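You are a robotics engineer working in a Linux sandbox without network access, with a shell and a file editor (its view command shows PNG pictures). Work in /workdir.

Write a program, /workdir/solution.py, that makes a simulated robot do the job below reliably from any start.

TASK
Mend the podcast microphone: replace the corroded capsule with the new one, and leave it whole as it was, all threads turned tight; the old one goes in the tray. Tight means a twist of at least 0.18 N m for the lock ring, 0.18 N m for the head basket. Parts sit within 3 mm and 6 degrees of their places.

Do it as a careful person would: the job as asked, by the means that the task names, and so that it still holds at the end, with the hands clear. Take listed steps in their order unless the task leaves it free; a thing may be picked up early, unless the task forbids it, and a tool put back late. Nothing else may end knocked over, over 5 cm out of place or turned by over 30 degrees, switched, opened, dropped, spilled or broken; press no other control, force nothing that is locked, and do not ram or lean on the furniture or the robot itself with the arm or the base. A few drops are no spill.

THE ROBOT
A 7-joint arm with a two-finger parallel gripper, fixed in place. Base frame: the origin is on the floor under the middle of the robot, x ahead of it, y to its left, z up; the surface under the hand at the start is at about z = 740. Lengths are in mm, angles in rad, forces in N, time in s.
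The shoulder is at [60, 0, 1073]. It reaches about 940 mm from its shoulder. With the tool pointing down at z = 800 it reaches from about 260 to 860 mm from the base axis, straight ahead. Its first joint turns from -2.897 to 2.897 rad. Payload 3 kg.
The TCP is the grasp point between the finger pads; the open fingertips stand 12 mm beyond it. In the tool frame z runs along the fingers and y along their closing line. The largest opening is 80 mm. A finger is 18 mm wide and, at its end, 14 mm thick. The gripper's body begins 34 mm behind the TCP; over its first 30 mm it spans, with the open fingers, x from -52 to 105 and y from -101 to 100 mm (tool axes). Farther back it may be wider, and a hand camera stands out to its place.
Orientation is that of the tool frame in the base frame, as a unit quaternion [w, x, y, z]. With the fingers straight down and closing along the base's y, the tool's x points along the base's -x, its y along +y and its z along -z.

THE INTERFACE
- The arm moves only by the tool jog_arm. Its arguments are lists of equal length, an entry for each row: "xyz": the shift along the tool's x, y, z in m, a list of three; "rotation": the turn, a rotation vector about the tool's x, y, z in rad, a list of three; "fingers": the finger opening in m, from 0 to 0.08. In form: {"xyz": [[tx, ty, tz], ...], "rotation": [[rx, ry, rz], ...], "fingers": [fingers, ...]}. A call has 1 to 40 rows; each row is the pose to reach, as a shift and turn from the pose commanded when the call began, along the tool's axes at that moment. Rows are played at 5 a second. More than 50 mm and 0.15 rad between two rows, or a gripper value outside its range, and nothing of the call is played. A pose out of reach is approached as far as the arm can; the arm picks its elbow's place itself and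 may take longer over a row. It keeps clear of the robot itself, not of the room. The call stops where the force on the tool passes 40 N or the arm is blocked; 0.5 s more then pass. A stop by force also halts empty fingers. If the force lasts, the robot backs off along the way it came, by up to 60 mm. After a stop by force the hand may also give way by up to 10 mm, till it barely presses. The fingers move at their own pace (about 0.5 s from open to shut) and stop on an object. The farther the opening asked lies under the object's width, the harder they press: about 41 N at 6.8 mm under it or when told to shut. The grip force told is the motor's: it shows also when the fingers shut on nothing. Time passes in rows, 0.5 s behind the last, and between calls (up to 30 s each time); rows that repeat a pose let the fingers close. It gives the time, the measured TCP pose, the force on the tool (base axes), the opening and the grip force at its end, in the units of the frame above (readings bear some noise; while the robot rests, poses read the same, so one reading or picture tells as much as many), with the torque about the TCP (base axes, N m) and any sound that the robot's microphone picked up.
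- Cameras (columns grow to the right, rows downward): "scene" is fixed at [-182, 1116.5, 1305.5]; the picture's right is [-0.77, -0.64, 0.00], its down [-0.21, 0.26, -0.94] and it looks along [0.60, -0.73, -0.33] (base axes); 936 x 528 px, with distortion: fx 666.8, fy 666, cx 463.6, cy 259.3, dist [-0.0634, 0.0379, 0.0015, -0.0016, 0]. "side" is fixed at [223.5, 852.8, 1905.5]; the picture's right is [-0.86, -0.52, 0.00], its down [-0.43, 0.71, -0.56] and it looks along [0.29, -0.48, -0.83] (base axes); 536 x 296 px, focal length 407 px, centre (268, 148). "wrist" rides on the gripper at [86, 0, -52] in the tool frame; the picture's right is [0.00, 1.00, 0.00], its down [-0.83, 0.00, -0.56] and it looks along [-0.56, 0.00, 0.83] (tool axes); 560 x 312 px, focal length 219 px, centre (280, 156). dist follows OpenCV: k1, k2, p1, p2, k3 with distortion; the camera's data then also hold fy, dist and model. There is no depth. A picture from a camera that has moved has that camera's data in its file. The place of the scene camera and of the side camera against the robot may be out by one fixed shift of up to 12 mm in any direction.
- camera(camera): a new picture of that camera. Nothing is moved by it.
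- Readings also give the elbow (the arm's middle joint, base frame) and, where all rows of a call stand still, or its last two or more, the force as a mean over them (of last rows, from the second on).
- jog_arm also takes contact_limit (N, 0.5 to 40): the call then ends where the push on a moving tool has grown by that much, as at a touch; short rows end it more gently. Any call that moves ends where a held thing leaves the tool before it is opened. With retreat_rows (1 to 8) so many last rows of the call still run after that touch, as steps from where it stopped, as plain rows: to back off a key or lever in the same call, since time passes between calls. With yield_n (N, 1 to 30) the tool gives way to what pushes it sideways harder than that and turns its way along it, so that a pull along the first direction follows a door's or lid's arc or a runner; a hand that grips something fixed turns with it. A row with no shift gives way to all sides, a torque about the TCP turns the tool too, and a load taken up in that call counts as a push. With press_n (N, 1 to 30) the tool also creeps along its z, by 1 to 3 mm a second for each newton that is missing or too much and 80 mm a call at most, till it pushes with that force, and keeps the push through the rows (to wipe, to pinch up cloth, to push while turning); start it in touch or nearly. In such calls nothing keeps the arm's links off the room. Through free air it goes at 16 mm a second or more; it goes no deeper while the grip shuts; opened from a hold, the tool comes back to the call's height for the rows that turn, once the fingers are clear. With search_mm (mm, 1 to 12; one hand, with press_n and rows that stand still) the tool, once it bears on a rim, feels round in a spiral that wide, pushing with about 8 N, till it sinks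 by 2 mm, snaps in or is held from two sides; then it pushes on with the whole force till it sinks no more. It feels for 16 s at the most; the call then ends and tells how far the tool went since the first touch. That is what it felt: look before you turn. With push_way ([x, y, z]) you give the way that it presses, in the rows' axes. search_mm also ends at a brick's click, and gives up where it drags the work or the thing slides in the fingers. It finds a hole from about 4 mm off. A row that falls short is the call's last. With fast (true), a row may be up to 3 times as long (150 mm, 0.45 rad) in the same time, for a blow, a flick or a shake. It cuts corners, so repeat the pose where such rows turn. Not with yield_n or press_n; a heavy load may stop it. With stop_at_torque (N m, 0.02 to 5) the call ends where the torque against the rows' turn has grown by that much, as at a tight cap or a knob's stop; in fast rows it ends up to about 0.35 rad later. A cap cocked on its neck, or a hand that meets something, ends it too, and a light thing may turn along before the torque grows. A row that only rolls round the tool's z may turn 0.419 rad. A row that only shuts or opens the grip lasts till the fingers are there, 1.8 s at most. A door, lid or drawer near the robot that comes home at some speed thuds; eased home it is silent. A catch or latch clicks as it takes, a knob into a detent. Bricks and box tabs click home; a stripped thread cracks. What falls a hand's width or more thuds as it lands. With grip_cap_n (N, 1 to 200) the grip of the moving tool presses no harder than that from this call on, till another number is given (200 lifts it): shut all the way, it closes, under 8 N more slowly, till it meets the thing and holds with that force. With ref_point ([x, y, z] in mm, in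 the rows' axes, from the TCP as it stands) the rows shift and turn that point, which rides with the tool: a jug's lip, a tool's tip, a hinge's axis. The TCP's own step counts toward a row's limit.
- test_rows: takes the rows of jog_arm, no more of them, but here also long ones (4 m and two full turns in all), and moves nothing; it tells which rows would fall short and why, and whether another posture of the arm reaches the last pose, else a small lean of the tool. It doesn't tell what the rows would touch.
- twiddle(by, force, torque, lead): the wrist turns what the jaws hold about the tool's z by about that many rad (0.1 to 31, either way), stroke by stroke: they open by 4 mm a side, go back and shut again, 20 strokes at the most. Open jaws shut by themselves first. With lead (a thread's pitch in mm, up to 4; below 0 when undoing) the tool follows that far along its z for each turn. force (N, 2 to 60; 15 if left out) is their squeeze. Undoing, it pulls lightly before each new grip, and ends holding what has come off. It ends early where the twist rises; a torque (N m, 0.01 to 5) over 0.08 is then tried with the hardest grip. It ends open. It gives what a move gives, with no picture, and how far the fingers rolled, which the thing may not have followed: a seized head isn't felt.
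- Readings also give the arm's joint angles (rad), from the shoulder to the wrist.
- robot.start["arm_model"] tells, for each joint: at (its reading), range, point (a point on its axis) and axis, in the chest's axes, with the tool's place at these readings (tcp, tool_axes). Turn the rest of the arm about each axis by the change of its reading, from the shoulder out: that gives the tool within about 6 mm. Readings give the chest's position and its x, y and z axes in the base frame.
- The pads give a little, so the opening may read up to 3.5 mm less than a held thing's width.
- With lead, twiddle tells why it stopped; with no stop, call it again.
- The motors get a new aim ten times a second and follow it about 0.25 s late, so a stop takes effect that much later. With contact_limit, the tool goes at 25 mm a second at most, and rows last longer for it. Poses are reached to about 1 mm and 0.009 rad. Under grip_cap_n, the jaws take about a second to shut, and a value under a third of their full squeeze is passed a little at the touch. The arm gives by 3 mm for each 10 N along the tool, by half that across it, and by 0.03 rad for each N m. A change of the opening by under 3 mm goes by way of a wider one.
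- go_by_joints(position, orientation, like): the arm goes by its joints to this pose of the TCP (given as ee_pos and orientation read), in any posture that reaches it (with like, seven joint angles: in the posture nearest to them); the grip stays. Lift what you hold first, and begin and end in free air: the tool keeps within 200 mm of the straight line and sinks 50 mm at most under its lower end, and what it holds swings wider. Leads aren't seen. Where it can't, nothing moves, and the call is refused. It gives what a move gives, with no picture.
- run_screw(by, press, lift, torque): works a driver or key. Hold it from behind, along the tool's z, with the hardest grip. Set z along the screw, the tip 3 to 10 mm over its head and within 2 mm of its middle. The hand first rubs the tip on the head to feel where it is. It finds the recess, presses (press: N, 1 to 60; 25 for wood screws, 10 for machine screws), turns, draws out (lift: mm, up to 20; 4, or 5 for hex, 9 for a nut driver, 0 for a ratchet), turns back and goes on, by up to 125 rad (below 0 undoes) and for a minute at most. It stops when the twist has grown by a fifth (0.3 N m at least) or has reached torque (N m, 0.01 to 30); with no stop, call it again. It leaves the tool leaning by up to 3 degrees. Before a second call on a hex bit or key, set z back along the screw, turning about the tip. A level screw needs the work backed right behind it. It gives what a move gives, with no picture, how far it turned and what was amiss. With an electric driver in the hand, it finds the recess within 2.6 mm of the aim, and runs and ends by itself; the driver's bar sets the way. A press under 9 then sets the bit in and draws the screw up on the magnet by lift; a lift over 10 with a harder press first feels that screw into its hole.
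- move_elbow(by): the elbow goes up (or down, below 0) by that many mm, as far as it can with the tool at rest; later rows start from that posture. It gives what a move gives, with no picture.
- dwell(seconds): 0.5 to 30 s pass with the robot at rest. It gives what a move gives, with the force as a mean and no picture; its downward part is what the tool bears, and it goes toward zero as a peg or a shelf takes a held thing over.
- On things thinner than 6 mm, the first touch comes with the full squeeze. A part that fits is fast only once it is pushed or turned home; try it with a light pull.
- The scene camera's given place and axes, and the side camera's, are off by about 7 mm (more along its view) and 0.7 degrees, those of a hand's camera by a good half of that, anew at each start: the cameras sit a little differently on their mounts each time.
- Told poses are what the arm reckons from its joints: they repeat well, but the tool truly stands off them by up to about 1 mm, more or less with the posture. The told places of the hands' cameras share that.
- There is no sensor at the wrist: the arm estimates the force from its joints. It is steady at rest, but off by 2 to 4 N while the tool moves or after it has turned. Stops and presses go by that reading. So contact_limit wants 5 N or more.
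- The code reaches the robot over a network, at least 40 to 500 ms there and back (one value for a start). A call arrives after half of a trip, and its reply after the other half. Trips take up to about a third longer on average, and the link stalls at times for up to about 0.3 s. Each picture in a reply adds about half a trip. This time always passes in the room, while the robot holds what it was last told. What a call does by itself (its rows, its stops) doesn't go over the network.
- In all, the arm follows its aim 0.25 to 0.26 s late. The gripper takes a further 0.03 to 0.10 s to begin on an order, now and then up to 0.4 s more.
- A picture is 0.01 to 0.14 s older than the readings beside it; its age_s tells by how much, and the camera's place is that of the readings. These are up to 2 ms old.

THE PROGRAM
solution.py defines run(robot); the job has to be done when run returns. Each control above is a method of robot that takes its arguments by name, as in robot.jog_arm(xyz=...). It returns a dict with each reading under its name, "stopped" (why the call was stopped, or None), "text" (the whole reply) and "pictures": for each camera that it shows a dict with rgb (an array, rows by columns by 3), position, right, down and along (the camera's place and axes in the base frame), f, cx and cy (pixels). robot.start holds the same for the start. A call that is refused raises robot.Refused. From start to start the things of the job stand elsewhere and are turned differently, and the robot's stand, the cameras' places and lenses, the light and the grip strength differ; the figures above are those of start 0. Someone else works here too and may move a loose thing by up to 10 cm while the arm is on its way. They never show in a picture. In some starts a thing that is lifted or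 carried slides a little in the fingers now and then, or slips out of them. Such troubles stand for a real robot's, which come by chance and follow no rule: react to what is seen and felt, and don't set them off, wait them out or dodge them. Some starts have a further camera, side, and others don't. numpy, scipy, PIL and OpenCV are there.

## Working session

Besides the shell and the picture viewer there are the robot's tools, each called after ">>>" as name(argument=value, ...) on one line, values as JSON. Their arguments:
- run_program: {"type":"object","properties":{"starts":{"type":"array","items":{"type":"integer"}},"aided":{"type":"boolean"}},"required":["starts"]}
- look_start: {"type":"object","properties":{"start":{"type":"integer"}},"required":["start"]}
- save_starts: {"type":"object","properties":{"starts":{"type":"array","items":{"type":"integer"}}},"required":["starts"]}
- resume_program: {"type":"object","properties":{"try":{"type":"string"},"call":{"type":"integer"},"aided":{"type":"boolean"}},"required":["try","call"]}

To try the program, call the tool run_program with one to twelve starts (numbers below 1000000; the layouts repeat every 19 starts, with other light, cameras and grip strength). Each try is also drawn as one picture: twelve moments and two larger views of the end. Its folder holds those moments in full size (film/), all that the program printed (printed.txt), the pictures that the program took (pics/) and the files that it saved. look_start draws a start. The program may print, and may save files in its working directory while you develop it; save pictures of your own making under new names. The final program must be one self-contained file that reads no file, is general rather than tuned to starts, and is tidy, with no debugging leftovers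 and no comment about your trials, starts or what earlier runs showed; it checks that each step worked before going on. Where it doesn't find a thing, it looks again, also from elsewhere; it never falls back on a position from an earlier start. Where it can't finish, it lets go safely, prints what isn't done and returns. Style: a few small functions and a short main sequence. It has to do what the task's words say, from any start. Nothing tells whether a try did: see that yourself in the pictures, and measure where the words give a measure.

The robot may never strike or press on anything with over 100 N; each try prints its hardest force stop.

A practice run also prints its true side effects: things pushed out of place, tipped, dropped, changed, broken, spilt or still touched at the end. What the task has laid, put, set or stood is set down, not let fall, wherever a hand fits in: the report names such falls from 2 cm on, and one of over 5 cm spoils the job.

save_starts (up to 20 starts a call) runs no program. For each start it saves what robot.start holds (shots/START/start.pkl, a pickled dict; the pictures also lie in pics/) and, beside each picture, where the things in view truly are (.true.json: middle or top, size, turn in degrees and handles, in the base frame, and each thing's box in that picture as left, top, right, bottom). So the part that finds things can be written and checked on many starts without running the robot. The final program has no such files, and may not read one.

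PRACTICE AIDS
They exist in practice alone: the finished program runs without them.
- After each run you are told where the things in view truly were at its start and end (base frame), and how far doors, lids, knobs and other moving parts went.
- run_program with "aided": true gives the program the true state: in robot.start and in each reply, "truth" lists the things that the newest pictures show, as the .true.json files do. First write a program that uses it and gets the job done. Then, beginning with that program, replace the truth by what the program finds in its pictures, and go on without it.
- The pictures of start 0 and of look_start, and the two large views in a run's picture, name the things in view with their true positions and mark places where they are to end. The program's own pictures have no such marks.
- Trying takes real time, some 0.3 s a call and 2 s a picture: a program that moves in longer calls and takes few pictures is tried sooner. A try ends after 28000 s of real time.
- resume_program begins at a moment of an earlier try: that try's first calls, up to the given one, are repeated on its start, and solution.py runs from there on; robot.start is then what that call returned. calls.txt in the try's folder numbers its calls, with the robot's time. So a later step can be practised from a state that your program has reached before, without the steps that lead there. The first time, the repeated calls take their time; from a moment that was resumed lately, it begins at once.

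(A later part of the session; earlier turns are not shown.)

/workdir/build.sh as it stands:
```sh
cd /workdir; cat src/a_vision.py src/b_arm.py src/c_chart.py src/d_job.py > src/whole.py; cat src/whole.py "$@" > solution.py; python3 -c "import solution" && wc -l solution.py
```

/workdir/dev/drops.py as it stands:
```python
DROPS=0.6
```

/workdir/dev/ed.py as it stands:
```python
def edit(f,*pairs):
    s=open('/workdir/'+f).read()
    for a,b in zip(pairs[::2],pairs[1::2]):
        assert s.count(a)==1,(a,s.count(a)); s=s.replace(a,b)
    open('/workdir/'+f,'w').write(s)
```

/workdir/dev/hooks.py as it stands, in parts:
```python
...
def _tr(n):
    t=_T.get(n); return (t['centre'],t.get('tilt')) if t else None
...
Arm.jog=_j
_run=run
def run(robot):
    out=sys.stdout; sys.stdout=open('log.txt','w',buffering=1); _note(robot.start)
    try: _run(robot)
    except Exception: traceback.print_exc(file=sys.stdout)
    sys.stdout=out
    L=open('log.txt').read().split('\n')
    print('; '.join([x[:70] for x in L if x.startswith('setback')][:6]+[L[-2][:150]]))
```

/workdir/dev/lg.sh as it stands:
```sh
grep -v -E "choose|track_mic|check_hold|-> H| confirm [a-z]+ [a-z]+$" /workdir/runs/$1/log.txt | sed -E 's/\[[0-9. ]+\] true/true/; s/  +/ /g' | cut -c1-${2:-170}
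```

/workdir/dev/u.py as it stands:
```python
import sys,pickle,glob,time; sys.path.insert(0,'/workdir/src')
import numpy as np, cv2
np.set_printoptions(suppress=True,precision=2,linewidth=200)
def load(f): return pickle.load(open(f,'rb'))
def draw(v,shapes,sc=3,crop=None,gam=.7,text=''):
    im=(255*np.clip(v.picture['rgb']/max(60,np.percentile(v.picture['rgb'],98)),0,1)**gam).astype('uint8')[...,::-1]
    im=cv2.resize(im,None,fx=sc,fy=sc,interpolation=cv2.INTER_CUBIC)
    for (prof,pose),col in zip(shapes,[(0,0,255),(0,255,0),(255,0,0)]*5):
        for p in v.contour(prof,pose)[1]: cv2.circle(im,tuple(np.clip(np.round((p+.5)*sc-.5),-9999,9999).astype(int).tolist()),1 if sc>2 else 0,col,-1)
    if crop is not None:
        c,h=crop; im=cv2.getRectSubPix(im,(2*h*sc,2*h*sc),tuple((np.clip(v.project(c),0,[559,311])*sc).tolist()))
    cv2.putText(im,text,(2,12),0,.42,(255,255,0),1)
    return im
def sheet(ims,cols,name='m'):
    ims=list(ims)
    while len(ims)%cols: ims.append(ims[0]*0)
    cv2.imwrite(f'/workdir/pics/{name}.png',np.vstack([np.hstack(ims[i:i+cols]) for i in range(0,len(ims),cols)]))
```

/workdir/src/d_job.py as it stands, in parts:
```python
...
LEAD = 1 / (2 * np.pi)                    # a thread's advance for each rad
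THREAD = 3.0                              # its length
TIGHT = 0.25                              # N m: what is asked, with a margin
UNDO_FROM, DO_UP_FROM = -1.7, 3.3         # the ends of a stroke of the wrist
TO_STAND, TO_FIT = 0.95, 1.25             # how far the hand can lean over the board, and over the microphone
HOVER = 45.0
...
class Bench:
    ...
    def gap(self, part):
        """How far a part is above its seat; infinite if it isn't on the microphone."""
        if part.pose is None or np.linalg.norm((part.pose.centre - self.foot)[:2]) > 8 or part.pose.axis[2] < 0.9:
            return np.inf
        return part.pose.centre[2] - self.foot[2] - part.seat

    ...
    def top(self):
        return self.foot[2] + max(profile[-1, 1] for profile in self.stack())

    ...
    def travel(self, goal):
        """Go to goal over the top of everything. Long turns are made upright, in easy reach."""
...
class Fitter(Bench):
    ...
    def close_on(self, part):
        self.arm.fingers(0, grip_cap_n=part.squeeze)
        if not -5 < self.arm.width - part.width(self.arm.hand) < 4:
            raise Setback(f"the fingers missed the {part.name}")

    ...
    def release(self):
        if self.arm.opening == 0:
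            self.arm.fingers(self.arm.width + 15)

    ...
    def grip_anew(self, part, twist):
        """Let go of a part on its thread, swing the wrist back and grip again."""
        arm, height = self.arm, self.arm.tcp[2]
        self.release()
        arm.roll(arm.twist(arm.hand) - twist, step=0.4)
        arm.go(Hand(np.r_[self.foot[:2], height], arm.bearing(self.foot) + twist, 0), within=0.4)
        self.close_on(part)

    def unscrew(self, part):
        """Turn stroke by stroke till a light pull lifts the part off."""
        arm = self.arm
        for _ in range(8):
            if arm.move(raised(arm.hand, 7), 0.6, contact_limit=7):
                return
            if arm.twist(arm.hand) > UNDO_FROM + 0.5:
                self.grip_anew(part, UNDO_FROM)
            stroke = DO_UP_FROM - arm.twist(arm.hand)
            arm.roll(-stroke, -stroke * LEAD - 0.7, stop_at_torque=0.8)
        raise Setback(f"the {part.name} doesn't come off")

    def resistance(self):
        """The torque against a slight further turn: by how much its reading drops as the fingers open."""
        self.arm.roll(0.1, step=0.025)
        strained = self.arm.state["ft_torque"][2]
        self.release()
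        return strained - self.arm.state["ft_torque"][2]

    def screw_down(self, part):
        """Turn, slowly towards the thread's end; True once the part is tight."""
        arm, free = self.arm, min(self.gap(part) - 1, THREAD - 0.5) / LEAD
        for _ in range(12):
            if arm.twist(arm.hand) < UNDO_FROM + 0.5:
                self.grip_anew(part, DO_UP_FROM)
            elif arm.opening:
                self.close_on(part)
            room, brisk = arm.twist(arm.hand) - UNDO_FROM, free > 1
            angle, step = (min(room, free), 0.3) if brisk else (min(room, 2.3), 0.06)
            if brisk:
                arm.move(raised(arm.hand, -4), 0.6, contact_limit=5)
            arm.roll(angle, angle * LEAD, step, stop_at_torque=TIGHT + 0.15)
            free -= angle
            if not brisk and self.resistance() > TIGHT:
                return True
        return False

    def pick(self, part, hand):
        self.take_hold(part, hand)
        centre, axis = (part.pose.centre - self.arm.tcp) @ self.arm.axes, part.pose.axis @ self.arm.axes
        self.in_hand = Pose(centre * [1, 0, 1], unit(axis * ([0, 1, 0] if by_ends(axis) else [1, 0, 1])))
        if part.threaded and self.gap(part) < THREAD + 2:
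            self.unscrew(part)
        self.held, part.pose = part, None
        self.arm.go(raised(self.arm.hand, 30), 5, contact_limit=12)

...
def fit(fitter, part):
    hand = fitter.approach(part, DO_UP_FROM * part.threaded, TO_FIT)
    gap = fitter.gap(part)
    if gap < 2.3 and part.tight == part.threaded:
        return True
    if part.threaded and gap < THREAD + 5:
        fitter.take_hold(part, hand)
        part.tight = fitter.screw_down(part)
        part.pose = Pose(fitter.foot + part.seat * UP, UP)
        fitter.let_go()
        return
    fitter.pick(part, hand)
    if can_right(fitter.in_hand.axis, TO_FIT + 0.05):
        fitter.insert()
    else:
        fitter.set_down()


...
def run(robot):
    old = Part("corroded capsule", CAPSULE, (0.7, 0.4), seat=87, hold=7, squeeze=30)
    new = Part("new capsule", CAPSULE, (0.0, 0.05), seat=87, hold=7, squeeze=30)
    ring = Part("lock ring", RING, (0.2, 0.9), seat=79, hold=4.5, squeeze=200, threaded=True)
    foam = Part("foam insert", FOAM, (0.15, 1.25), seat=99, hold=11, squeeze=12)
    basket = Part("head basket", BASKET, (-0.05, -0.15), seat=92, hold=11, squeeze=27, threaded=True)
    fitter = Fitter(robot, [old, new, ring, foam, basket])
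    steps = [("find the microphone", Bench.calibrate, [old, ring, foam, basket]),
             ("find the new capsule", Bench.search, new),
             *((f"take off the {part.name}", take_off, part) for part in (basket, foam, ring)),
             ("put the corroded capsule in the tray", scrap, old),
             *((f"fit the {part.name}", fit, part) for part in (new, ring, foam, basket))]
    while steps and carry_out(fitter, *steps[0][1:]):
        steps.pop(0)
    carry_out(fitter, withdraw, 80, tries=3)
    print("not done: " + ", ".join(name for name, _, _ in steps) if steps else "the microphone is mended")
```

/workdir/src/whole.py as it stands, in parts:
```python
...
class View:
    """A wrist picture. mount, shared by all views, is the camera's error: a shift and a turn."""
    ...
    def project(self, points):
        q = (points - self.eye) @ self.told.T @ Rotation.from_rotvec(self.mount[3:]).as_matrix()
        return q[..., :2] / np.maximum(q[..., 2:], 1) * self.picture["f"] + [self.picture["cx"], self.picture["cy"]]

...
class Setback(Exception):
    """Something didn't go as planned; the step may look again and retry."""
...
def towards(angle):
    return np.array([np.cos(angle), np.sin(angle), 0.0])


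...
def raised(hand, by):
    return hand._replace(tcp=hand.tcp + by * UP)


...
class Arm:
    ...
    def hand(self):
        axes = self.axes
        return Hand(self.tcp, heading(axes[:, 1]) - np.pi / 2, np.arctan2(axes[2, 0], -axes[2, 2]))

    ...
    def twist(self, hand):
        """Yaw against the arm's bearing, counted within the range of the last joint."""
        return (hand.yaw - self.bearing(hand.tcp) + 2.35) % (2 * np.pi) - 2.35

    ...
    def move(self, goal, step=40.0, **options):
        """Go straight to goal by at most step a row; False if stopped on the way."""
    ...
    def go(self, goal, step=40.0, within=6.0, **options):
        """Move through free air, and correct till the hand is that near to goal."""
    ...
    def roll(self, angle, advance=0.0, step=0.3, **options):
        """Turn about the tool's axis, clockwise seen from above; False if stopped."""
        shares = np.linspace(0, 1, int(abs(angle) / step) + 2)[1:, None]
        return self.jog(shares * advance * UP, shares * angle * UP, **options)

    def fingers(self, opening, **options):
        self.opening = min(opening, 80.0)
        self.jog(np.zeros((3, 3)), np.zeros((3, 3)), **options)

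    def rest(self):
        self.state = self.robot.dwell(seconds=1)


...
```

```bash
cd /workdir/dev; cp -r ../src src_022; python3 - <<'E'
from ed import edit
s=open('../src/d_job.py').read()
old=s[s.index('    def unscrew('):s.index('    def pick(')]
edit('src/d_job.py',old,'''    def unscrew(self, part):
        """Turn stroke by stroke till a light pull lifts the part off."""
        arm, squeeze = self.arm, part.squeeze if self.gap(part) < SEATED else LIGHT
        for _ in range(7):
            if arm.move(raised(arm.hand, 7), 0.6, contact_limit=7, grip_cap_n=part.squeeze):
                return
            if arm.twist(arm.hand) > UNDO_FROM + 0.5:
                self.grip_anew(part, UNDO_FROM)
            stroke = DO_UP_FROM - arm.twist(arm.hand)
            arm.roll(-stroke, -stroke * LEAD - 0.7, grip_cap_n=squeeze)
            squeeze = LIGHT
        raise Setback(f"the {part.name} doesn't come off")

    def resistance(self):
        """The torque against a slight further turn: by how much its reading drops as the fingers open."""
        self.arm.roll(0.12, step=0.03)
        strained = self.arm.state["ft_torque"][2]
        self.release()
        return strained - self.arm.state["ft_torque"][2]

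    def screw_down(self, part):
        """Spin the part down its thread, then snug it bit by bit; True once it is tight."""
        arm, to_spin = self.arm, min(self.gap(part), THREAD) / LEAD
        for _ in range(16):
            if arm.twist(arm.hand) < UNDO_FROM + 0.5:
                self.grip_anew(part, DO_UP_FROM)
            else:
                self.close_on(part)
            if to_spin > 0:
                stroke = min(arm.twist(arm.hand) - UNDO_FROM, to_spin)
                arm.move(raised(arm.hand, -4), 0.6, contact_limit=5)
                arm.roll(stroke, stroke * LEAD, grip_cap_n=LIGHT)
                to_spin -= stroke
            elif (torque := self.resistance()) > TIGHT:
                return True
            elif torque < TIGHT / 3:
                to_spin = 2.0
        return False

''','''\nUNDO_FROM, DO''','''
LIGHT = 11                                # N: a squeeze that slips before the whole microphone turns
SEATED = 2.3                              # the most that a part may seem to be above its seat
UNDO_FROM, DO''','gap < 2.3','gap < SEATED')
edit('dev/hooks.py','_run=run\n','''_drops={}
_pick=Fitter.pick
def _p(s,part,hand):
    _pick(s,part,hand)
    if DROPS and part.name not in _drops:
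        _drops[part.name]=1
        if _rng.random()<DROPS:
            off=_rng.uniform(5,60)*towards(_rng.uniform(0,7))
            z=s.top()+18+part.bulk+np.linalg.norm(s.in_hand.centre)
            s.travel(s.arm.hand._replace(tcp=np.r_[s.foot[:2],z]+off))
            s.arm.fingers(80); s.arm.rest(); s.arm.go(raised(s.arm.hand,30)); s.arm.fingers(0)
            print('setback: DROP',part.name,_tr(part.name)); raise Setback('d')
Fitter.pick=_p
DROPS=0
_run=run
''',"""if x.startswith('setback')][:6]""","""if x.startswith('setback') and x!='setback: d'][:12]""","x[:70] for","x[9:70] for",
"    out=sys.stdout;","    global _rng; _rng=np.random.default_rng(int(robot.start['pictures']['wrist']['rgb'].sum()))\n    out=sys.stdout;")
E
cd ..; sh build.sh dev/hooks.py dev/drops.py; cat > dev/tq.sh <<'E'
for d in /workdir/runs/$1_*; do echo $(basename $d) $(awk '/screw_down/{printf " |%s:",$4} /resistance/{r=1} r&&/->/{printf " %s",$2; r=0}' $d/log.txt) "| pulls:" $(awk '/unscrew/{u=1} /in hand/{u=0} u&&/ move /{n++} END{print n+0}' $d/log.txt) $(grep -E "fingers 3 .* w 3[5-8]\.[0-9] [2-6][0-9]" $d/log.txt | head -1 | sed -E 's/.* w/w/') searches $(grep -c " search " $d/log.txt) inspects $(grep -c -E "^ *[0-9.]+ inspect " $d/log.txt) lowers $(grep -c " lower " $d/log.txt) picks $(grep -c " pick " $d/log.txt); done
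E
sh dev/tq.sh 022; sh dev/tq.sh 023; df -h /workdir | tail -1; du -sh runs
```

```text
1010 solution.py
022_start13 |ring: 0.03 -0.08 0.30 |basket: 0.00 0.00 0.31 | pulls: 8 w 36.9 37.6 searches 1 inspects 1 lowers 8 picks 8
022_start15 |ring: 0.03 0.45 |basket: 0.11 0.58 | pulls: 8 w 37.2 36.2 searches 1 inspects 1 lowers 9 picks 8
022_start16 |ring: 0.01 0.72 |basket: 0.03 0.10 0.67 | pulls: 8 w 36.0 43.7 searches 1 inspects 1 lowers 9 picks 9
022_start18 |ring: 0.06 0.67 |basket: -0.06 0.97 | pulls: 8 w 36.7 44.5 searches 2 inspects 3 lowers 8 picks 8
022_start2 |ring: 0.04 0.04 0.04 0.04 0.12 0.10 0.01 |ring: 0.21 0.66 |basket: 0.03 0.02 0.03 0.03 -0.01 0.02 0.03 |basket: 0.71 | pulls: 24 w 36.4 29.9 searches 1 inspects 1 lowers 8 picks 10
022_start3 |ring: 0.10 0.57 |basket: 0.09 0.82 | pulls: 8 w 37.1 28.3 searches 1 inspects 1 lowers 8 picks 8
022_start5 |ring: 0.07 0.03 0.28 |basket: 0.04 0.30 | pulls: 8 w 36.9 36.1 searches 2 inspects 3 lowers 9 picks 8
022_start8 |ring: 0.04 0.40 |basket: 0.05 0.40 | pulls: 8 w 37.1 29.6 searches 1 inspects 1 lowers 10 picks 9
023_start0 |ring: 0.05 0.00 -0.01 0.26 |basket: 0.04 0.03 -0.01 -0.04 0.41 | pulls: 8 w 37.0 40.9 searches 2 inspects 3 lowers 8 picks 8
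023_start10 |ring: -0.01 0.33 |basket: 0.01 0.12 0.18 0.79 | pulls: 8 w 36.8 32.1 searches 2 inspects 3 lowers 9 picks 8
023_start18 |ring: 0.17 -0.01 0.58 |basket: 0.01 -0.05 0.79 | pulls: 8 w 36.7 43.8 searches 1 inspects 1 lowers 9 picks 8
023_start2 |ring: -0.02 0.03 0.02 0.01 0.01 0.02 0.03 |ring: 0.31 |basket: 0.04 0.03 0.03 0.03 0.02 0.04 0.01 |basket: 0.00 0.00 0.31 | pulls: 23 w 36.6 30.0 searches 1 inspects 1 lowers 8 picks 10
023_start3 |ring: -0.01 0.23 0.73 |basket: 0.03 0.60 | pulls: 8 w 37.1 28.5 searches 1 inspects 1 lowers 10 picks 8
023_start7 |ring: -0.18 0.46 |basket: 0.08 0.21 0.58 | pulls: 8 w 36.3 35.6 searches 1 inspects 1 lowers 8 picks 8
/dev/vda        252G  3.1G   79G   4% /
1.6G	runs
```

```bash
cd /workdir; cat > dev/yaw.py <<'E'
import pickle,glob,sys
for pre in sys.argv[1:]:
  for d in sorted(glob.glob(f'/workdir/runs/{pre}_*')):
    Ts=[pickle.load(open(f,'rb'))['T'] for f in sorted(glob.glob(d+'/p*_confirm.pkl'))]; o=[]
    for n,z in (('lock ring',836),('head basket',849)):
        rel=lambda T:T[n]['yaw']-T['podcast microphone']['yaw']
        a=[T for T in Ts if n in T and T[n]['centre'][2]==z]; b=[T for T in Ts if n in T and T[n]['centre'][2]==z-3]
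        if a and b: o.append((rel(b[-1])-rel(a[-1])+180)%360-180)
    print(d[-12:],o)
E
python3 dev/yaw.py 016 022 023; cd dev; python3 - <<'E'
from ed import edit
edit('src/d_job.py','''True once it is tight."""
        arm, to_spin = self.arm, min(self.gap(part), THREAD) / LEAD
''','''True once it has twice felt tight."""
        arm, to_spin, felt_tight = self.arm, min(self.gap(part), THREAD) / LEAD, False
''','''> TIGHT:
                return True
''','''> TIGHT:
                if felt_tight:
                    return True
                felt_tight = True
''')
E
cd ..;  sh build.sh dev/hooks.py dev/drops.py
```

```text
/016_start13 [-1.0, 10.0]
/016_start14 [1.0, -2.0]
/016_start16 []
/016_start17 [3.0, -3.0]
s/016_start3 []
s/016_start4 [-1.0, -1.0]
s/016_start6 [-2.0, 4.0]
s/016_start8 []
/022_start13 [8.0, 2.0]
/022_start15 [3.0, -1.0]
/022_start16 [-1.0, -1.0]
/022_start18 [1.0, -1.0]
s/022_start2 [0.0, -1.0]
s/022_start3 [0.0, -1.0]
s/022_start5 [2.0, 0.0]
s/022_start8 [0.0, 4.0]
s/023_start0 [17.0, 0.0]
/023_start10 [9.0, 0.0]
/023_start18 [0.0, 0.0]
s/023_start2 [3.0, 7.0]
s/023_start3 [-1.0, -1.0]
s/023_start7 [-1.0, -1.0]
1012 solution.py
```

```bash
cd /workdir/dev; python3 - <<'E' && cd .. && sh build.sh dev/hooks.py dev/drops.py
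from ed import edit
edit('src/d_job.py','''True once it has twice felt tight."""
        arm, to_spin, felt_tight = self.arm, min(self.gap(part), THREAD) / LEAD, False
        for _ in range(16):
''','''True once it has felt tight three times."""
        arm, to_spin, felt_tight = self.arm, min(self.gap(part), THREAD) / LEAD, 0
        for _ in range(20):
''','''                if felt_tight:
                    return True
                felt_tight = True
''','''                felt_tight += 1
                if felt_tight == 3:
                    return True
''','squeeze=27','squeeze=21')
E
```

```text
1012 solution.py
```

>>> run_program(starts=[2,18,3,0,7,10], aided=true)

```text
start 2: the program ran to its end; ended at 1189 s after 594 calls; force stops 0; side effects: none; picture: runs/024_start2/film.png
truly, at the start (base frame, mm): new capsule middle [736.0, 451.0, 772.0], turned 52.0 degrees; head basket middle [680.0, 310.0, 846.0], turned -90.0 degrees; tray top [680.0, 20.0, 758.0], turned -90.0 degrees; podcast microphone middle [680.0, 310.0, 793.0], turned -90.0 degrees
truly, at the end (base frame, mm): new capsule middle [736.0, 451.0, 772.0], turned 52.0 degrees; foam insert middle [588.0, 362.0, 772.0], turned -119.0 degrees; lock ring middle [721.0, 170.0, 760.0], turned 130.0 degrees; head basket middle [492.0, 459.0, 765.0], turned 28.0 degrees; corroded capsule middle [681.0, 305.0, 846.0], turned -93.0 degrees; tray top [680.0, 20.0, 758.0], turned -90.0 degrees; podcast microphone middle [680.0, 310.0, 793.0], turned -90.0 degrees; beige kit board middle [730.0, 310.0, 753.0], turned -90.0 degrees; yellow t-shirt middle [700.0, 844.0, 775.0], its own corners (two of the hem, then the upper outer ends) [[695.0, 763.0, 742.0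], [677.0, 839.0, 741.0], [798.0, 860.0, 741.0], [627.0, 783.0, 743.0]], the middle of its top edge [752.0, 936.0, 742.0], 17% lying open; microphone leaflet middle [1001.0, 314.0, 873.0], turned -89.0 degrees
DROP head basket ([492.0, 459.0, 765.0], 91); DROP foam insert ([588.0, 362.0, 772.0], 88); DROP corroded capsule ([681.0, 305.0, 846.0], 27); the corroded capsule is nowhere to be seen; the corroded capsule is nowhere to be seen; the corroded capsule is nowhere to be seen; the hand couldn't get where it was sent; the corroded capsule is nowhere to be seen; the hand couldn't get where it was sent; the hand couldn't get where it was sent; the corroded capsule is nowhere to be seen; the hand couldn't get where it was sent; not done: put the corroded capsule in the tray, fit the new capsule, fit the lock ring, fit the foam insert, fit the head basket

start 18: the program ran to its end; ended at 1360 s after 639 calls; force stops 0; side effects: none; picture: runs/024_start18/film.png
truly, at the start (base frame, mm): new capsule middle [569.0, 529.0, 772.0], turned -40.0 degrees; head basket middle [530.0, 310.0, 846.0], turned -90.0 degrees; tray top [530.0, 20.0, 758.0], turned -90.0 degrees; podcast microphone middle [530.0, 310.0, 793.0], turned -90.0 degrees
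truly, at the end (base frame, mm): new capsule middle [569.0, 529.0, 772.0], turned -40.0 degrees; foam insert middle [393.0, 286.0, 758.0], turned -90.0 degrees; lock ring middle [596.0, 306.0, 770.0], turned -163.0 degrees; head basket middle [678.0, 440.0, 779.0], turned -54.0 degrees; corroded capsule middle [530.0, 311.0, 841.0], turned -90.0 degrees; tray top [530.0, 20.0, 758.0], turned -90.0 degrees; yellow t-shirt middle [550.0, 844.0, 775.0], its own corners (two of the hem, then the upper outer ends) [[545.0, 763.0, 742.0], [527.0, 839.0, 741.0], [648.0, 860.0, 741.0], [477.0, 783.0, 743.0]], the middle of its top edge [602.0, 936.0, 742.0], 17% lying open
DROP head basket ([678.0, 440.0, 779.0], 91); DROP foam insert ([393.0, 286.0, 758.0], 90); DROP lock ring ([596.0, 306.0, 770.0], 141); the lock ring is nowhere to be seen; the lock ring is nowhere to be seen; the lock ring is nowhere to be seen; the lock ring is nowhere to be seen; the lock ring is nowhere to be seen; the lock ring is nowhere to be seen; the lock ring is nowhere to be seen; the lock ring is nowhere to be seen; the lock ring is nowhere to be seen; not done: take off the lock ring, put the corroded capsule in the tray, fit the new capsule, fit the lock ring, fit the foam insert, fit the head bask

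start 3: the program ran to its end; ended at 1268 s after 658 calls; force stops 0; side effects: none; picture: runs/024_start3/film.png
truly, at the start (base frame, mm): new capsule middle [682.0, 613.0, 772.0], turned 151.0 degrees; head basket middle [630.0, 360.0, 846.0], turned -90.0 degrees; tray top [630.0, 70.0, 758.0], turned -90.0 degrees; podcast microphone middle [630.0, 360.0, 793.0], turned -90.0 degrees; beige kit board middle [680.0, 360.0, 753.0], turned -90.0 degrees; red scrap tray middle [630.0, 70.0, 765.0], turned -90.0 degrees
truly, at the end (base frame, mm): new capsule middle [629.0, 361.0, 841.0], turned -116.0 degrees; head basket middle [629.0, 361.0, 846.0], turned 64.0 degrees; corroded capsule middle [630.0, 71.0, 771.0], turned -173.0 degrees; tray top [630.0, 70.0, 758.0], turned -90.0 degrees; podcast microphone middle [629.0, 361.0, 793.0], turned -93.0 degrees; beige kit board middle [680.0, 360.0, 753.0], turned -90.0 degrees; red scrap tray middle [630.0, 70.0, 765.0], turned -90.0 degrees; microphone leaflet middle [955.0, 461.0, 873.0], turned -93.0 degrees
it slipped out of the fingers; DROP foam insert ([563.0, 411.0, 768.0], 180); DROP lock ring ([701.0, 282.0, 760.0], 180); DROP corroded capsule ([768.0, 451.0, 767.0], 97); the hand couldn't get where it was sent; the microphone is mended

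start 0: the program ran to its end; ended at 1086 s after 601 calls; force stops 0; side effects: none; picture: runs/024_start0/film.png
truly, at the start (base frame, mm): new capsule middle [514.0, 475.0, 772.0], turned -63.0 degrees; head basket middle [530.0, 310.0, 846.0], turned -90.0 degrees; tray top [530.0, 20.0, 758.0], turned -90.0 degrees; podcast microphone middle [530.0, 310.0, 793.0], turned -90.0 degrees
truly, at the end (base frame, mm): new capsule middle [529.0, 309.0, 841.0], turned -81.0 degrees; head basket middle [529.0, 309.0, 846.0], turned 27.0 degrees; corroded capsule middle [530.0, 10.0, 771.0], turned 30.0 degrees; tray top [530.0, 20.0, 758.0], turned -90.0 degrees; podcast microphone middle [529.0, 309.0, 793.0], turned -100.0 degrees; beige kit board middle [580.0, 310.0, 753.0], turned -90.0 degrees; microphone leaflet middle [850.0, 356.0, 873.0], turned -89.0 degrees; red scrap tray middle [530.0, 20.0, 765.0], turned -90.0 degrees
DROP head basket ([647.0, 416.0, 779.0], 91); DROP foam insert ([462.0, 357.0, 772.0], 90); DROP lock ring ([316.0, 237.0, 746.0], 180); DROP corroded capsule ([517.0, 215.0, 767.0], 97); the microphone is mended

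start 7: the program ran to its end; ended at 925 s after 469 calls; force stops 0; side effects: none; picture: runs/024_start7/film.png
truly, at the start (base frame, mm): new capsule middle [648.0, 495.0, 772.0], turned 94.0 degrees; head basket middle [580.0, 260.0, 846.0], turned -90.0 degrees; tray top [580.0, -30.0, 758.0], turned -90.0 degrees
truly, at the end (base frame, mm): new capsule middle [648.0, 495.0, 772.0], turned 94.0 degrees; foam insert middle [463.0, 277.0, 761.0], turned -65.0 degrees; lock ring middle [580.0, 260.0, 833.0], turned -90.0 degrees; head basket middle [680.0, 80.0, 786.0], turned 123.0 degrees; corroded capsule middle [581.0, 260.0, 841.0], turned -90.0 degrees; tray top [580.0, -30.0, 758.0], turned -90.0 degrees; folded yellow t-shirt middle [813.0, -260.0, 777.0], turned -89.0 degrees; red scrap tray middle [580.0, -30.0, 765.0], turned -90.0 degrees; folded yellow t-shirt middle [822.0, -267.0, 756.0], turned -91.0 degrees; pile board middle [820.0, -265.0, 743.0], turned -90.0 degrees
DROP foam insert ([463.0, 277.0, 761.0], 28); the foam insert is nowhere to be seen; the foam insert is nowhere to be seen; the foam insert is nowhere to be seen; the foam insert is nowhere to be seen; the foam insert is nowhere to be seen; the hand couldn't get where it was sent; the foam insert is nowhere to be seen; the hand couldn't get where it was sent; the hand couldn't get where it was sent; the foam insert is nowhere to be seen; the hand couldn't get where it was sent; not done: take off the foam insert, take off the lock ring, put the corroded capsule in the tray, fit the new capsule, fit the lock ring, fit the foam

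start 10: the program ran to its end; ended at 1208 s after 539 calls; force stops 0; side effects: none; picture: runs/024_start10/film.png
truly, at the start (base frame, mm): new capsule middle [594.0, 565.0, 772.0], turned -117.0 degrees; head basket middle [530.0, 260.0, 846.0], turned -90.0 degrees; tray top [530.0, -30.0, 758.0], turned -90.0 degrees; red scrap tray middle [530.0, -30.0, 765.0], turned -90.0 degrees; podcast microphone middle [530.0, 260.0, 793.0], turned -90.0 degrees; beige kit board middle [580.0, 260.0, 753.0], turned -90.0 degrees
truly, at the end (base frame, mm): new capsule middle [530.0, 260.0, 841.0], turned -135.0 degrees; head basket middle [530.0, 260.0, 846.0], turned 78.0 degrees; corroded capsule middle [528.0, -31.0, 776.0], turned -112.0 degrees; tray top [530.0, -30.0, 758.0], turned -90.0 degrees; podcast microphone middle [530.0, 260.0, 793.0], turned -90.0 degrees; beige kit board middle [580.0, 260.0, 753.0], turned -90.0 degrees; red scrap tray middle [530.0, -30.0, 765.0], turned -90.0 degrees; microphone leaflet middle [869.0, 368.0, 873.0], turned -90.0 degrees
DROP head basket ([622.0, 292.0, 779.0], 91); DROP foam insert ([328.0, 231.0, 754.0], 180); DROP lock ring ([746.0, 448.0, 762.0], 92); the microphone is mended
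```

```bash
cd /workdir; sh dev/tq.sh 024; python3 dev/yaw.py 024; for s in "2 corroded" "18 lock" "7 foam"; do set -- $s; sh dev/lg.sh 024_start$1 150 | awk "/DROP $2/{f=1} f" | grep -E "inspect [a-z]+ [a-z]+ \[|setback|ELBOW" | head -14; done; grep -h -B3 "couldn't get" runs/024_start{2,3}/log.txt | cut -c1-330 | (head -4; tail -4); grep -B2 -A1 MOVED runs/024_start0/log.txt | cut -c1-150 | head -30
```

```text
024_start0 |ring: -0.07 0.07 -0.19 0.21 0.36 0.66 0.51 |basket: -0.03 0.04 0.05 0.25 0.36 0.74 0.51 | pulls: 8 w 37.0 41.3 searches 5 inspects 5 lowers 8 picks 10
024_start10 |ring: 0.27 0.28 0.38 |basket: 0.37 0.34 0.17 0.69 | pulls: 8 w 36.9 32.6 searches 4 inspects 5 lowers 8 picks 10
024_start18 | pulls: 8 w 37.0 44.3 searches 16 inspects 57 lowers 0 picks 3
024_start2 | pulls: 8 w 36.6 29.4 searches 16 inspects 49 lowers 1 picks 4
024_start3 |ring: 0.19 0.24 0.33 0.13 0.11 0.56 0.30 |basket: 0.08 0.72 0.23 0.03 0.74 0.50 | pulls: 8 w 37.1 28.2 searches 5 inspects 5 lowers 11 picks 14
024_start7 | pulls: 4 searches 14 inspects 46 lowers 1 picks 2
s/024_start0 [2.0, -2.0]
/024_start10 [3.0, -1.0]
/024_start18 []
s/024_start2 []
s/024_start3 [1.0, -1.0]
s/024_start7 []
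setback: DROP corroded capsule ([681.0, 305.0, 846.0], 27)
setback: d
 461.0 inspect corroded capsule [680. 310.1 841.3]
 483.9 inspect corroded capsule [620. 347.6 767.4]
 492.4 inspect corroded capsule [690. 362.6 780.8]
 500.5 inspect corroded capsule [707.5 -19.9 771.4]
 509.4 inspect corroded capsule [685. 307.6 793.3]
setback: the corroded capsule is nowhere to be seen
 538.6 inspect corroded capsule [680. 310.1 841.3]
 555.9 inspect corroded capsule [687.5 -24.9 771.4]
 564.7 inspect corroded capsule [670. 587.6 772.3]
 573.6 inspect corroded capsule [ 782.5 -104.9 758. ]
 583.0 inspect corroded capsule [ 920. -112.4 753.1]
setback: the corroded capsule is nowhere to be seen
setback: DROP lock ring ([596.0, 306.0, 770.0], 141)
setback: d
 445.4 inspect lock ring [533.7 600.2 761. ]
 469.0 inspect lock ring [536.2 67.7 778.1]
 478.9 inspect lock ring [853.7 450.2 759. ]
 497.2 inspect lock ring [776.2 42.7 759. ]
 509.2 inspect lock ring [968.7 -49.8 759. ]
setback: the lock ring is nowhere to be seen
 549.8 inspect lock ring [598.7 305.2 761. ]
 566.5 inspect lock ring [531.2 602.7 761. ]
 574.4 inspect lock ring [856.2 37.7 759. ]
 584.2 inspect lock ring [828.7 40.2 759. ]
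 592.5 inspect lock ring [561.2 747.7 759. ]
setback: the lock ring is nowhere to be seen
setback: DROP foam insert ([463.0, 277.0, 761.0], 28)
setback: d
 212.7 inspect foam insert [460.7 278.5 754. ]
 240.2 inspect foam insert [585.7 3.5 776.4]
 249.1 inspect foam insert [575.7 548.5 772.4]
 257.7 inspect foam insert [825.7 93.5 758. ]
 267.0 inspect foam insert [580.7 703.5 754. ]
setback: the foam insert is nowhere to be seen
 298.1 inspect foam insert [460.7 278.5 754. ]
 327.5 inspect foam insert [520.7 768.5 758. ]
 344.0 inspect foam insert [ 765.7 -156.5 758. ]
 356.0 inspect foam insert [520.7 728.5 758. ]
 366.6 inspect foam insert [530.7 703.5 758. ]
setback: the foam insert is nowhere to be seen
 682.2    move 7 H([ 317.8  288.5 1060.5] tw0.00 l-0.00) F [-0.2, -0.7, -0.3] Tz -0.19 w 80.0 0.1  ['out of reach, approached as far as the arm can: row 3 (row 3: the arm would meet the robot'] ELBOW [-118.9, 272.9, 1089.0] [-0.773, -1.653, 1.03, 2.454, 1.187, 1.969, -0.984]
 683.0    move 5 H([ 317.7  288.4 1060.4] tw0.00 l-0.00) F [0.0, -1.0, -0.2] Tz -0.17 w 80.0 0.1  ['out of reach, approached as far as the arm can: row 1 (row 1: the arm would meet the robot'] ELBOW [-119.0, 273.0, 1089.9] [-0.773, -1.653, 1.03, 2.454, 1.189, 1.97, -0.983]
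 683.9    move 5 H([ 317.7  288.5 1060.5] tw0.00 l-0.00) F [0.1, -0.6, -0.1] Tz -0.18 w 80.0 0.1  ['out of reach, approached as far as the arm can: row 1 (row 1: the arm would meet the robot'] ELBOW [-119.0, 273.0, 1089.9] [-0.773, -1.653, 1.03, 2.454, 1.189, 1.97, -0.983]
setback: the hand couldn't get where it was sent
 783.9    fingers 3 H([528.7 309.5 840.8] tw3.18 l0.00) F [-0.5, 0.0, 0.2] Tz 0.01 w 36.3 41.0   
 785.4    move 8 H([528.7 309.5 840.8] tw3.18 l0.00) F [-0.3, 1.4, -0.7] Tz 0.05 w 36.3 40.9 row 5: the force on the tool changed by  
   !!MOVED podcast microphone [530.0, 309.0, 793.0] [529.0, 309.0, 793.0] -90.0 -95.0
 787.4    roll 7 H([528.1 309.7 840.8] tw1.18 l0.01) F [0.5, 0.7, -0.1] Tz 0.18 w 37.7 11.1   
--
1050.1    fingers 3 H([528.1 309.  861.2] tw2.92 l0.00) F [0.5, 1.6, 1.3] Tz -0.22 w 48.8 19.3   
1051.6    move 8 H([528.1 309.  861.2] tw2.92 l0.00) F [-0.3, -1.1, 0.7] Tz -0.03 w 48.8 19.4 row 4: the force on the tool changed by  
   !!MOVED podcast microphone [529.0, 308.0, 793.0] [528.0, 309.0, 793.0] -97.0 -100.0
1053.5    roll 7 H([527.6 308.4 861.3] tw0.92 l-0.00) F [-4.2, -6.0, 1.0] Tz 0.33 w 50.0 13.2   
```

```bash
cd /workdir; grep -h -B7 "couldn't get" runs/024_start3/log.txt | cut -c1-330;  grep -h -B1 "couldn't get" runs/024_start7/log.txt | cut -c1-330 | head -2; grep -c ELBOW runs/02[234]*/log.txt | tr '\n' ' '; grep -E "68[23]\.[0-9] s" runs/024_start2/calls.txt
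cat > dev/t11.py <<'E'
from u import *
from whole import *
ims=[]
for d,n in (('024_start2','corroded capsule'),('024_start18','lock ring'),('024_start7','foam insert')):
    k=0
    for f in sorted(glob.glob(f'../runs/{d}/p*_inspect.pkl')):
        r=load(f); t=r['T'].get(n)
        if not t or t['tilt']<10: continue
        v=View(r['pictures']['wrist'],r['mount']); c=np.array(t['centre'])
        if np.linalg.norm(v.project(c)-[280,156])<15: ims.append(draw(v,[],4,(c,60),text=f[-28:])); k+=1
        if k==2: break
sheet(ims[::2]+ims[1::2],3)
E
cd dev; python3 t11.py
```

```text
 639.5 pick new capsule H([680.1 612.7 781.9] tw2.90 l0.55)
 639.5 take_hold new capsule H([680.1 612.7 781.9] tw2.90 l0.55)
 646.3    fingers 3 H([679.9 612.4 781.9] tw2.90 l0.55) F [-0.3, -2.5, 1.6] Tz 0.15 w 21.1 27.9   
       in hand P([-3.4 -0.   9.1] [ 0.52  0.   -0.85])
 654.7    move 21 H([660.2 370.4 882.3] tw3.11 l0.54) F [-0.2, 2.4, -1.9] Tz -0.12 w 21.1 27.7  ['out of reach, approached as far as the arm can: row 18 (row 18: joint 3, 7 at its end (1 i'] ELBOW [234.0, 180.0, 1282.9] [-2.248, -0.625, 2.857, 1.925, 0.689, 0.099, -3.636]
 655.5    move 4 H([659.  364.5 882.7] tw3.11 l0.54) F [-0.9, 1.1, -2.9] Tz -0.1 w 21.1 28.5  ['out of reach, approached as far as the arm can: row 1 (row 1: joint 3, 7 at its end (1 is '] ELBOW [234.1, 177.1, 1285.1] [-2.251, -0.616, 2.855, 1.941, 0.693, 0.094, -3.639]
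 656.4    move 4 H([658.6 358.9 883.8] tw3.12 l0.53) F [0.1, 2.0, -2.0] Tz -0.06 w 21.1 28.1  ['out of reach, approached as far as the arm can: row 1 (row 1: joint 3, 7 at its end (1 is '] ELBOW [233.0, 175.0, 1287.9] [-2.253, -0.606, 2.85, 1.951, 0.689, 0.103, -3.641]
setback: the hand couldn't get where it was sent
 607.0    move 5 H([ 307.6  295.4 1060.4] tw0.00 l-0.00) F [-0.6, -0.3, 0.8] Tz -0.3 w 80.0 0.0  ['out of reach, approached as far as the arm can: row 1 (row 1: the arm would meet the robot'] ELBOW [-119.9, 272.9, 1074.0] [-0.773, -1.705, 1.014, 2.454, 1.211, 2.023, -1.0]
setback: the hand couldn't get where it was sent
runs/022_start13/log.txt:0 runs/022_start15/log.txt:0 runs/022_start16/log.txt:0 runs/022_start18/log.txt:0 runs/022_start2/log.txt:0 runs/022_start3/log.txt:0 runs/022_start5/log.txt:0 runs/022_start8/log.txt:0 runs/023_start0/log.txt:0 runs/023_start10/log.txt:0 runs/023_start18/log.txt:0 runs/023_start2/log.txt:0 runs/023_start3/log.txt:0 runs/023_start7/log.txt:0 runs/024_start0/log.txt:0 runs/024_start10/log.txt:0 runs/024_start18/log.txt:6 runs/024_start2/log.txt:15 runs/024_start3/log.txt:3 runs/024_start7/log.txt:12 338 682.2 s jog_arm
339 683.0 s jog_arm
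340 683.9 s jog_arm
```

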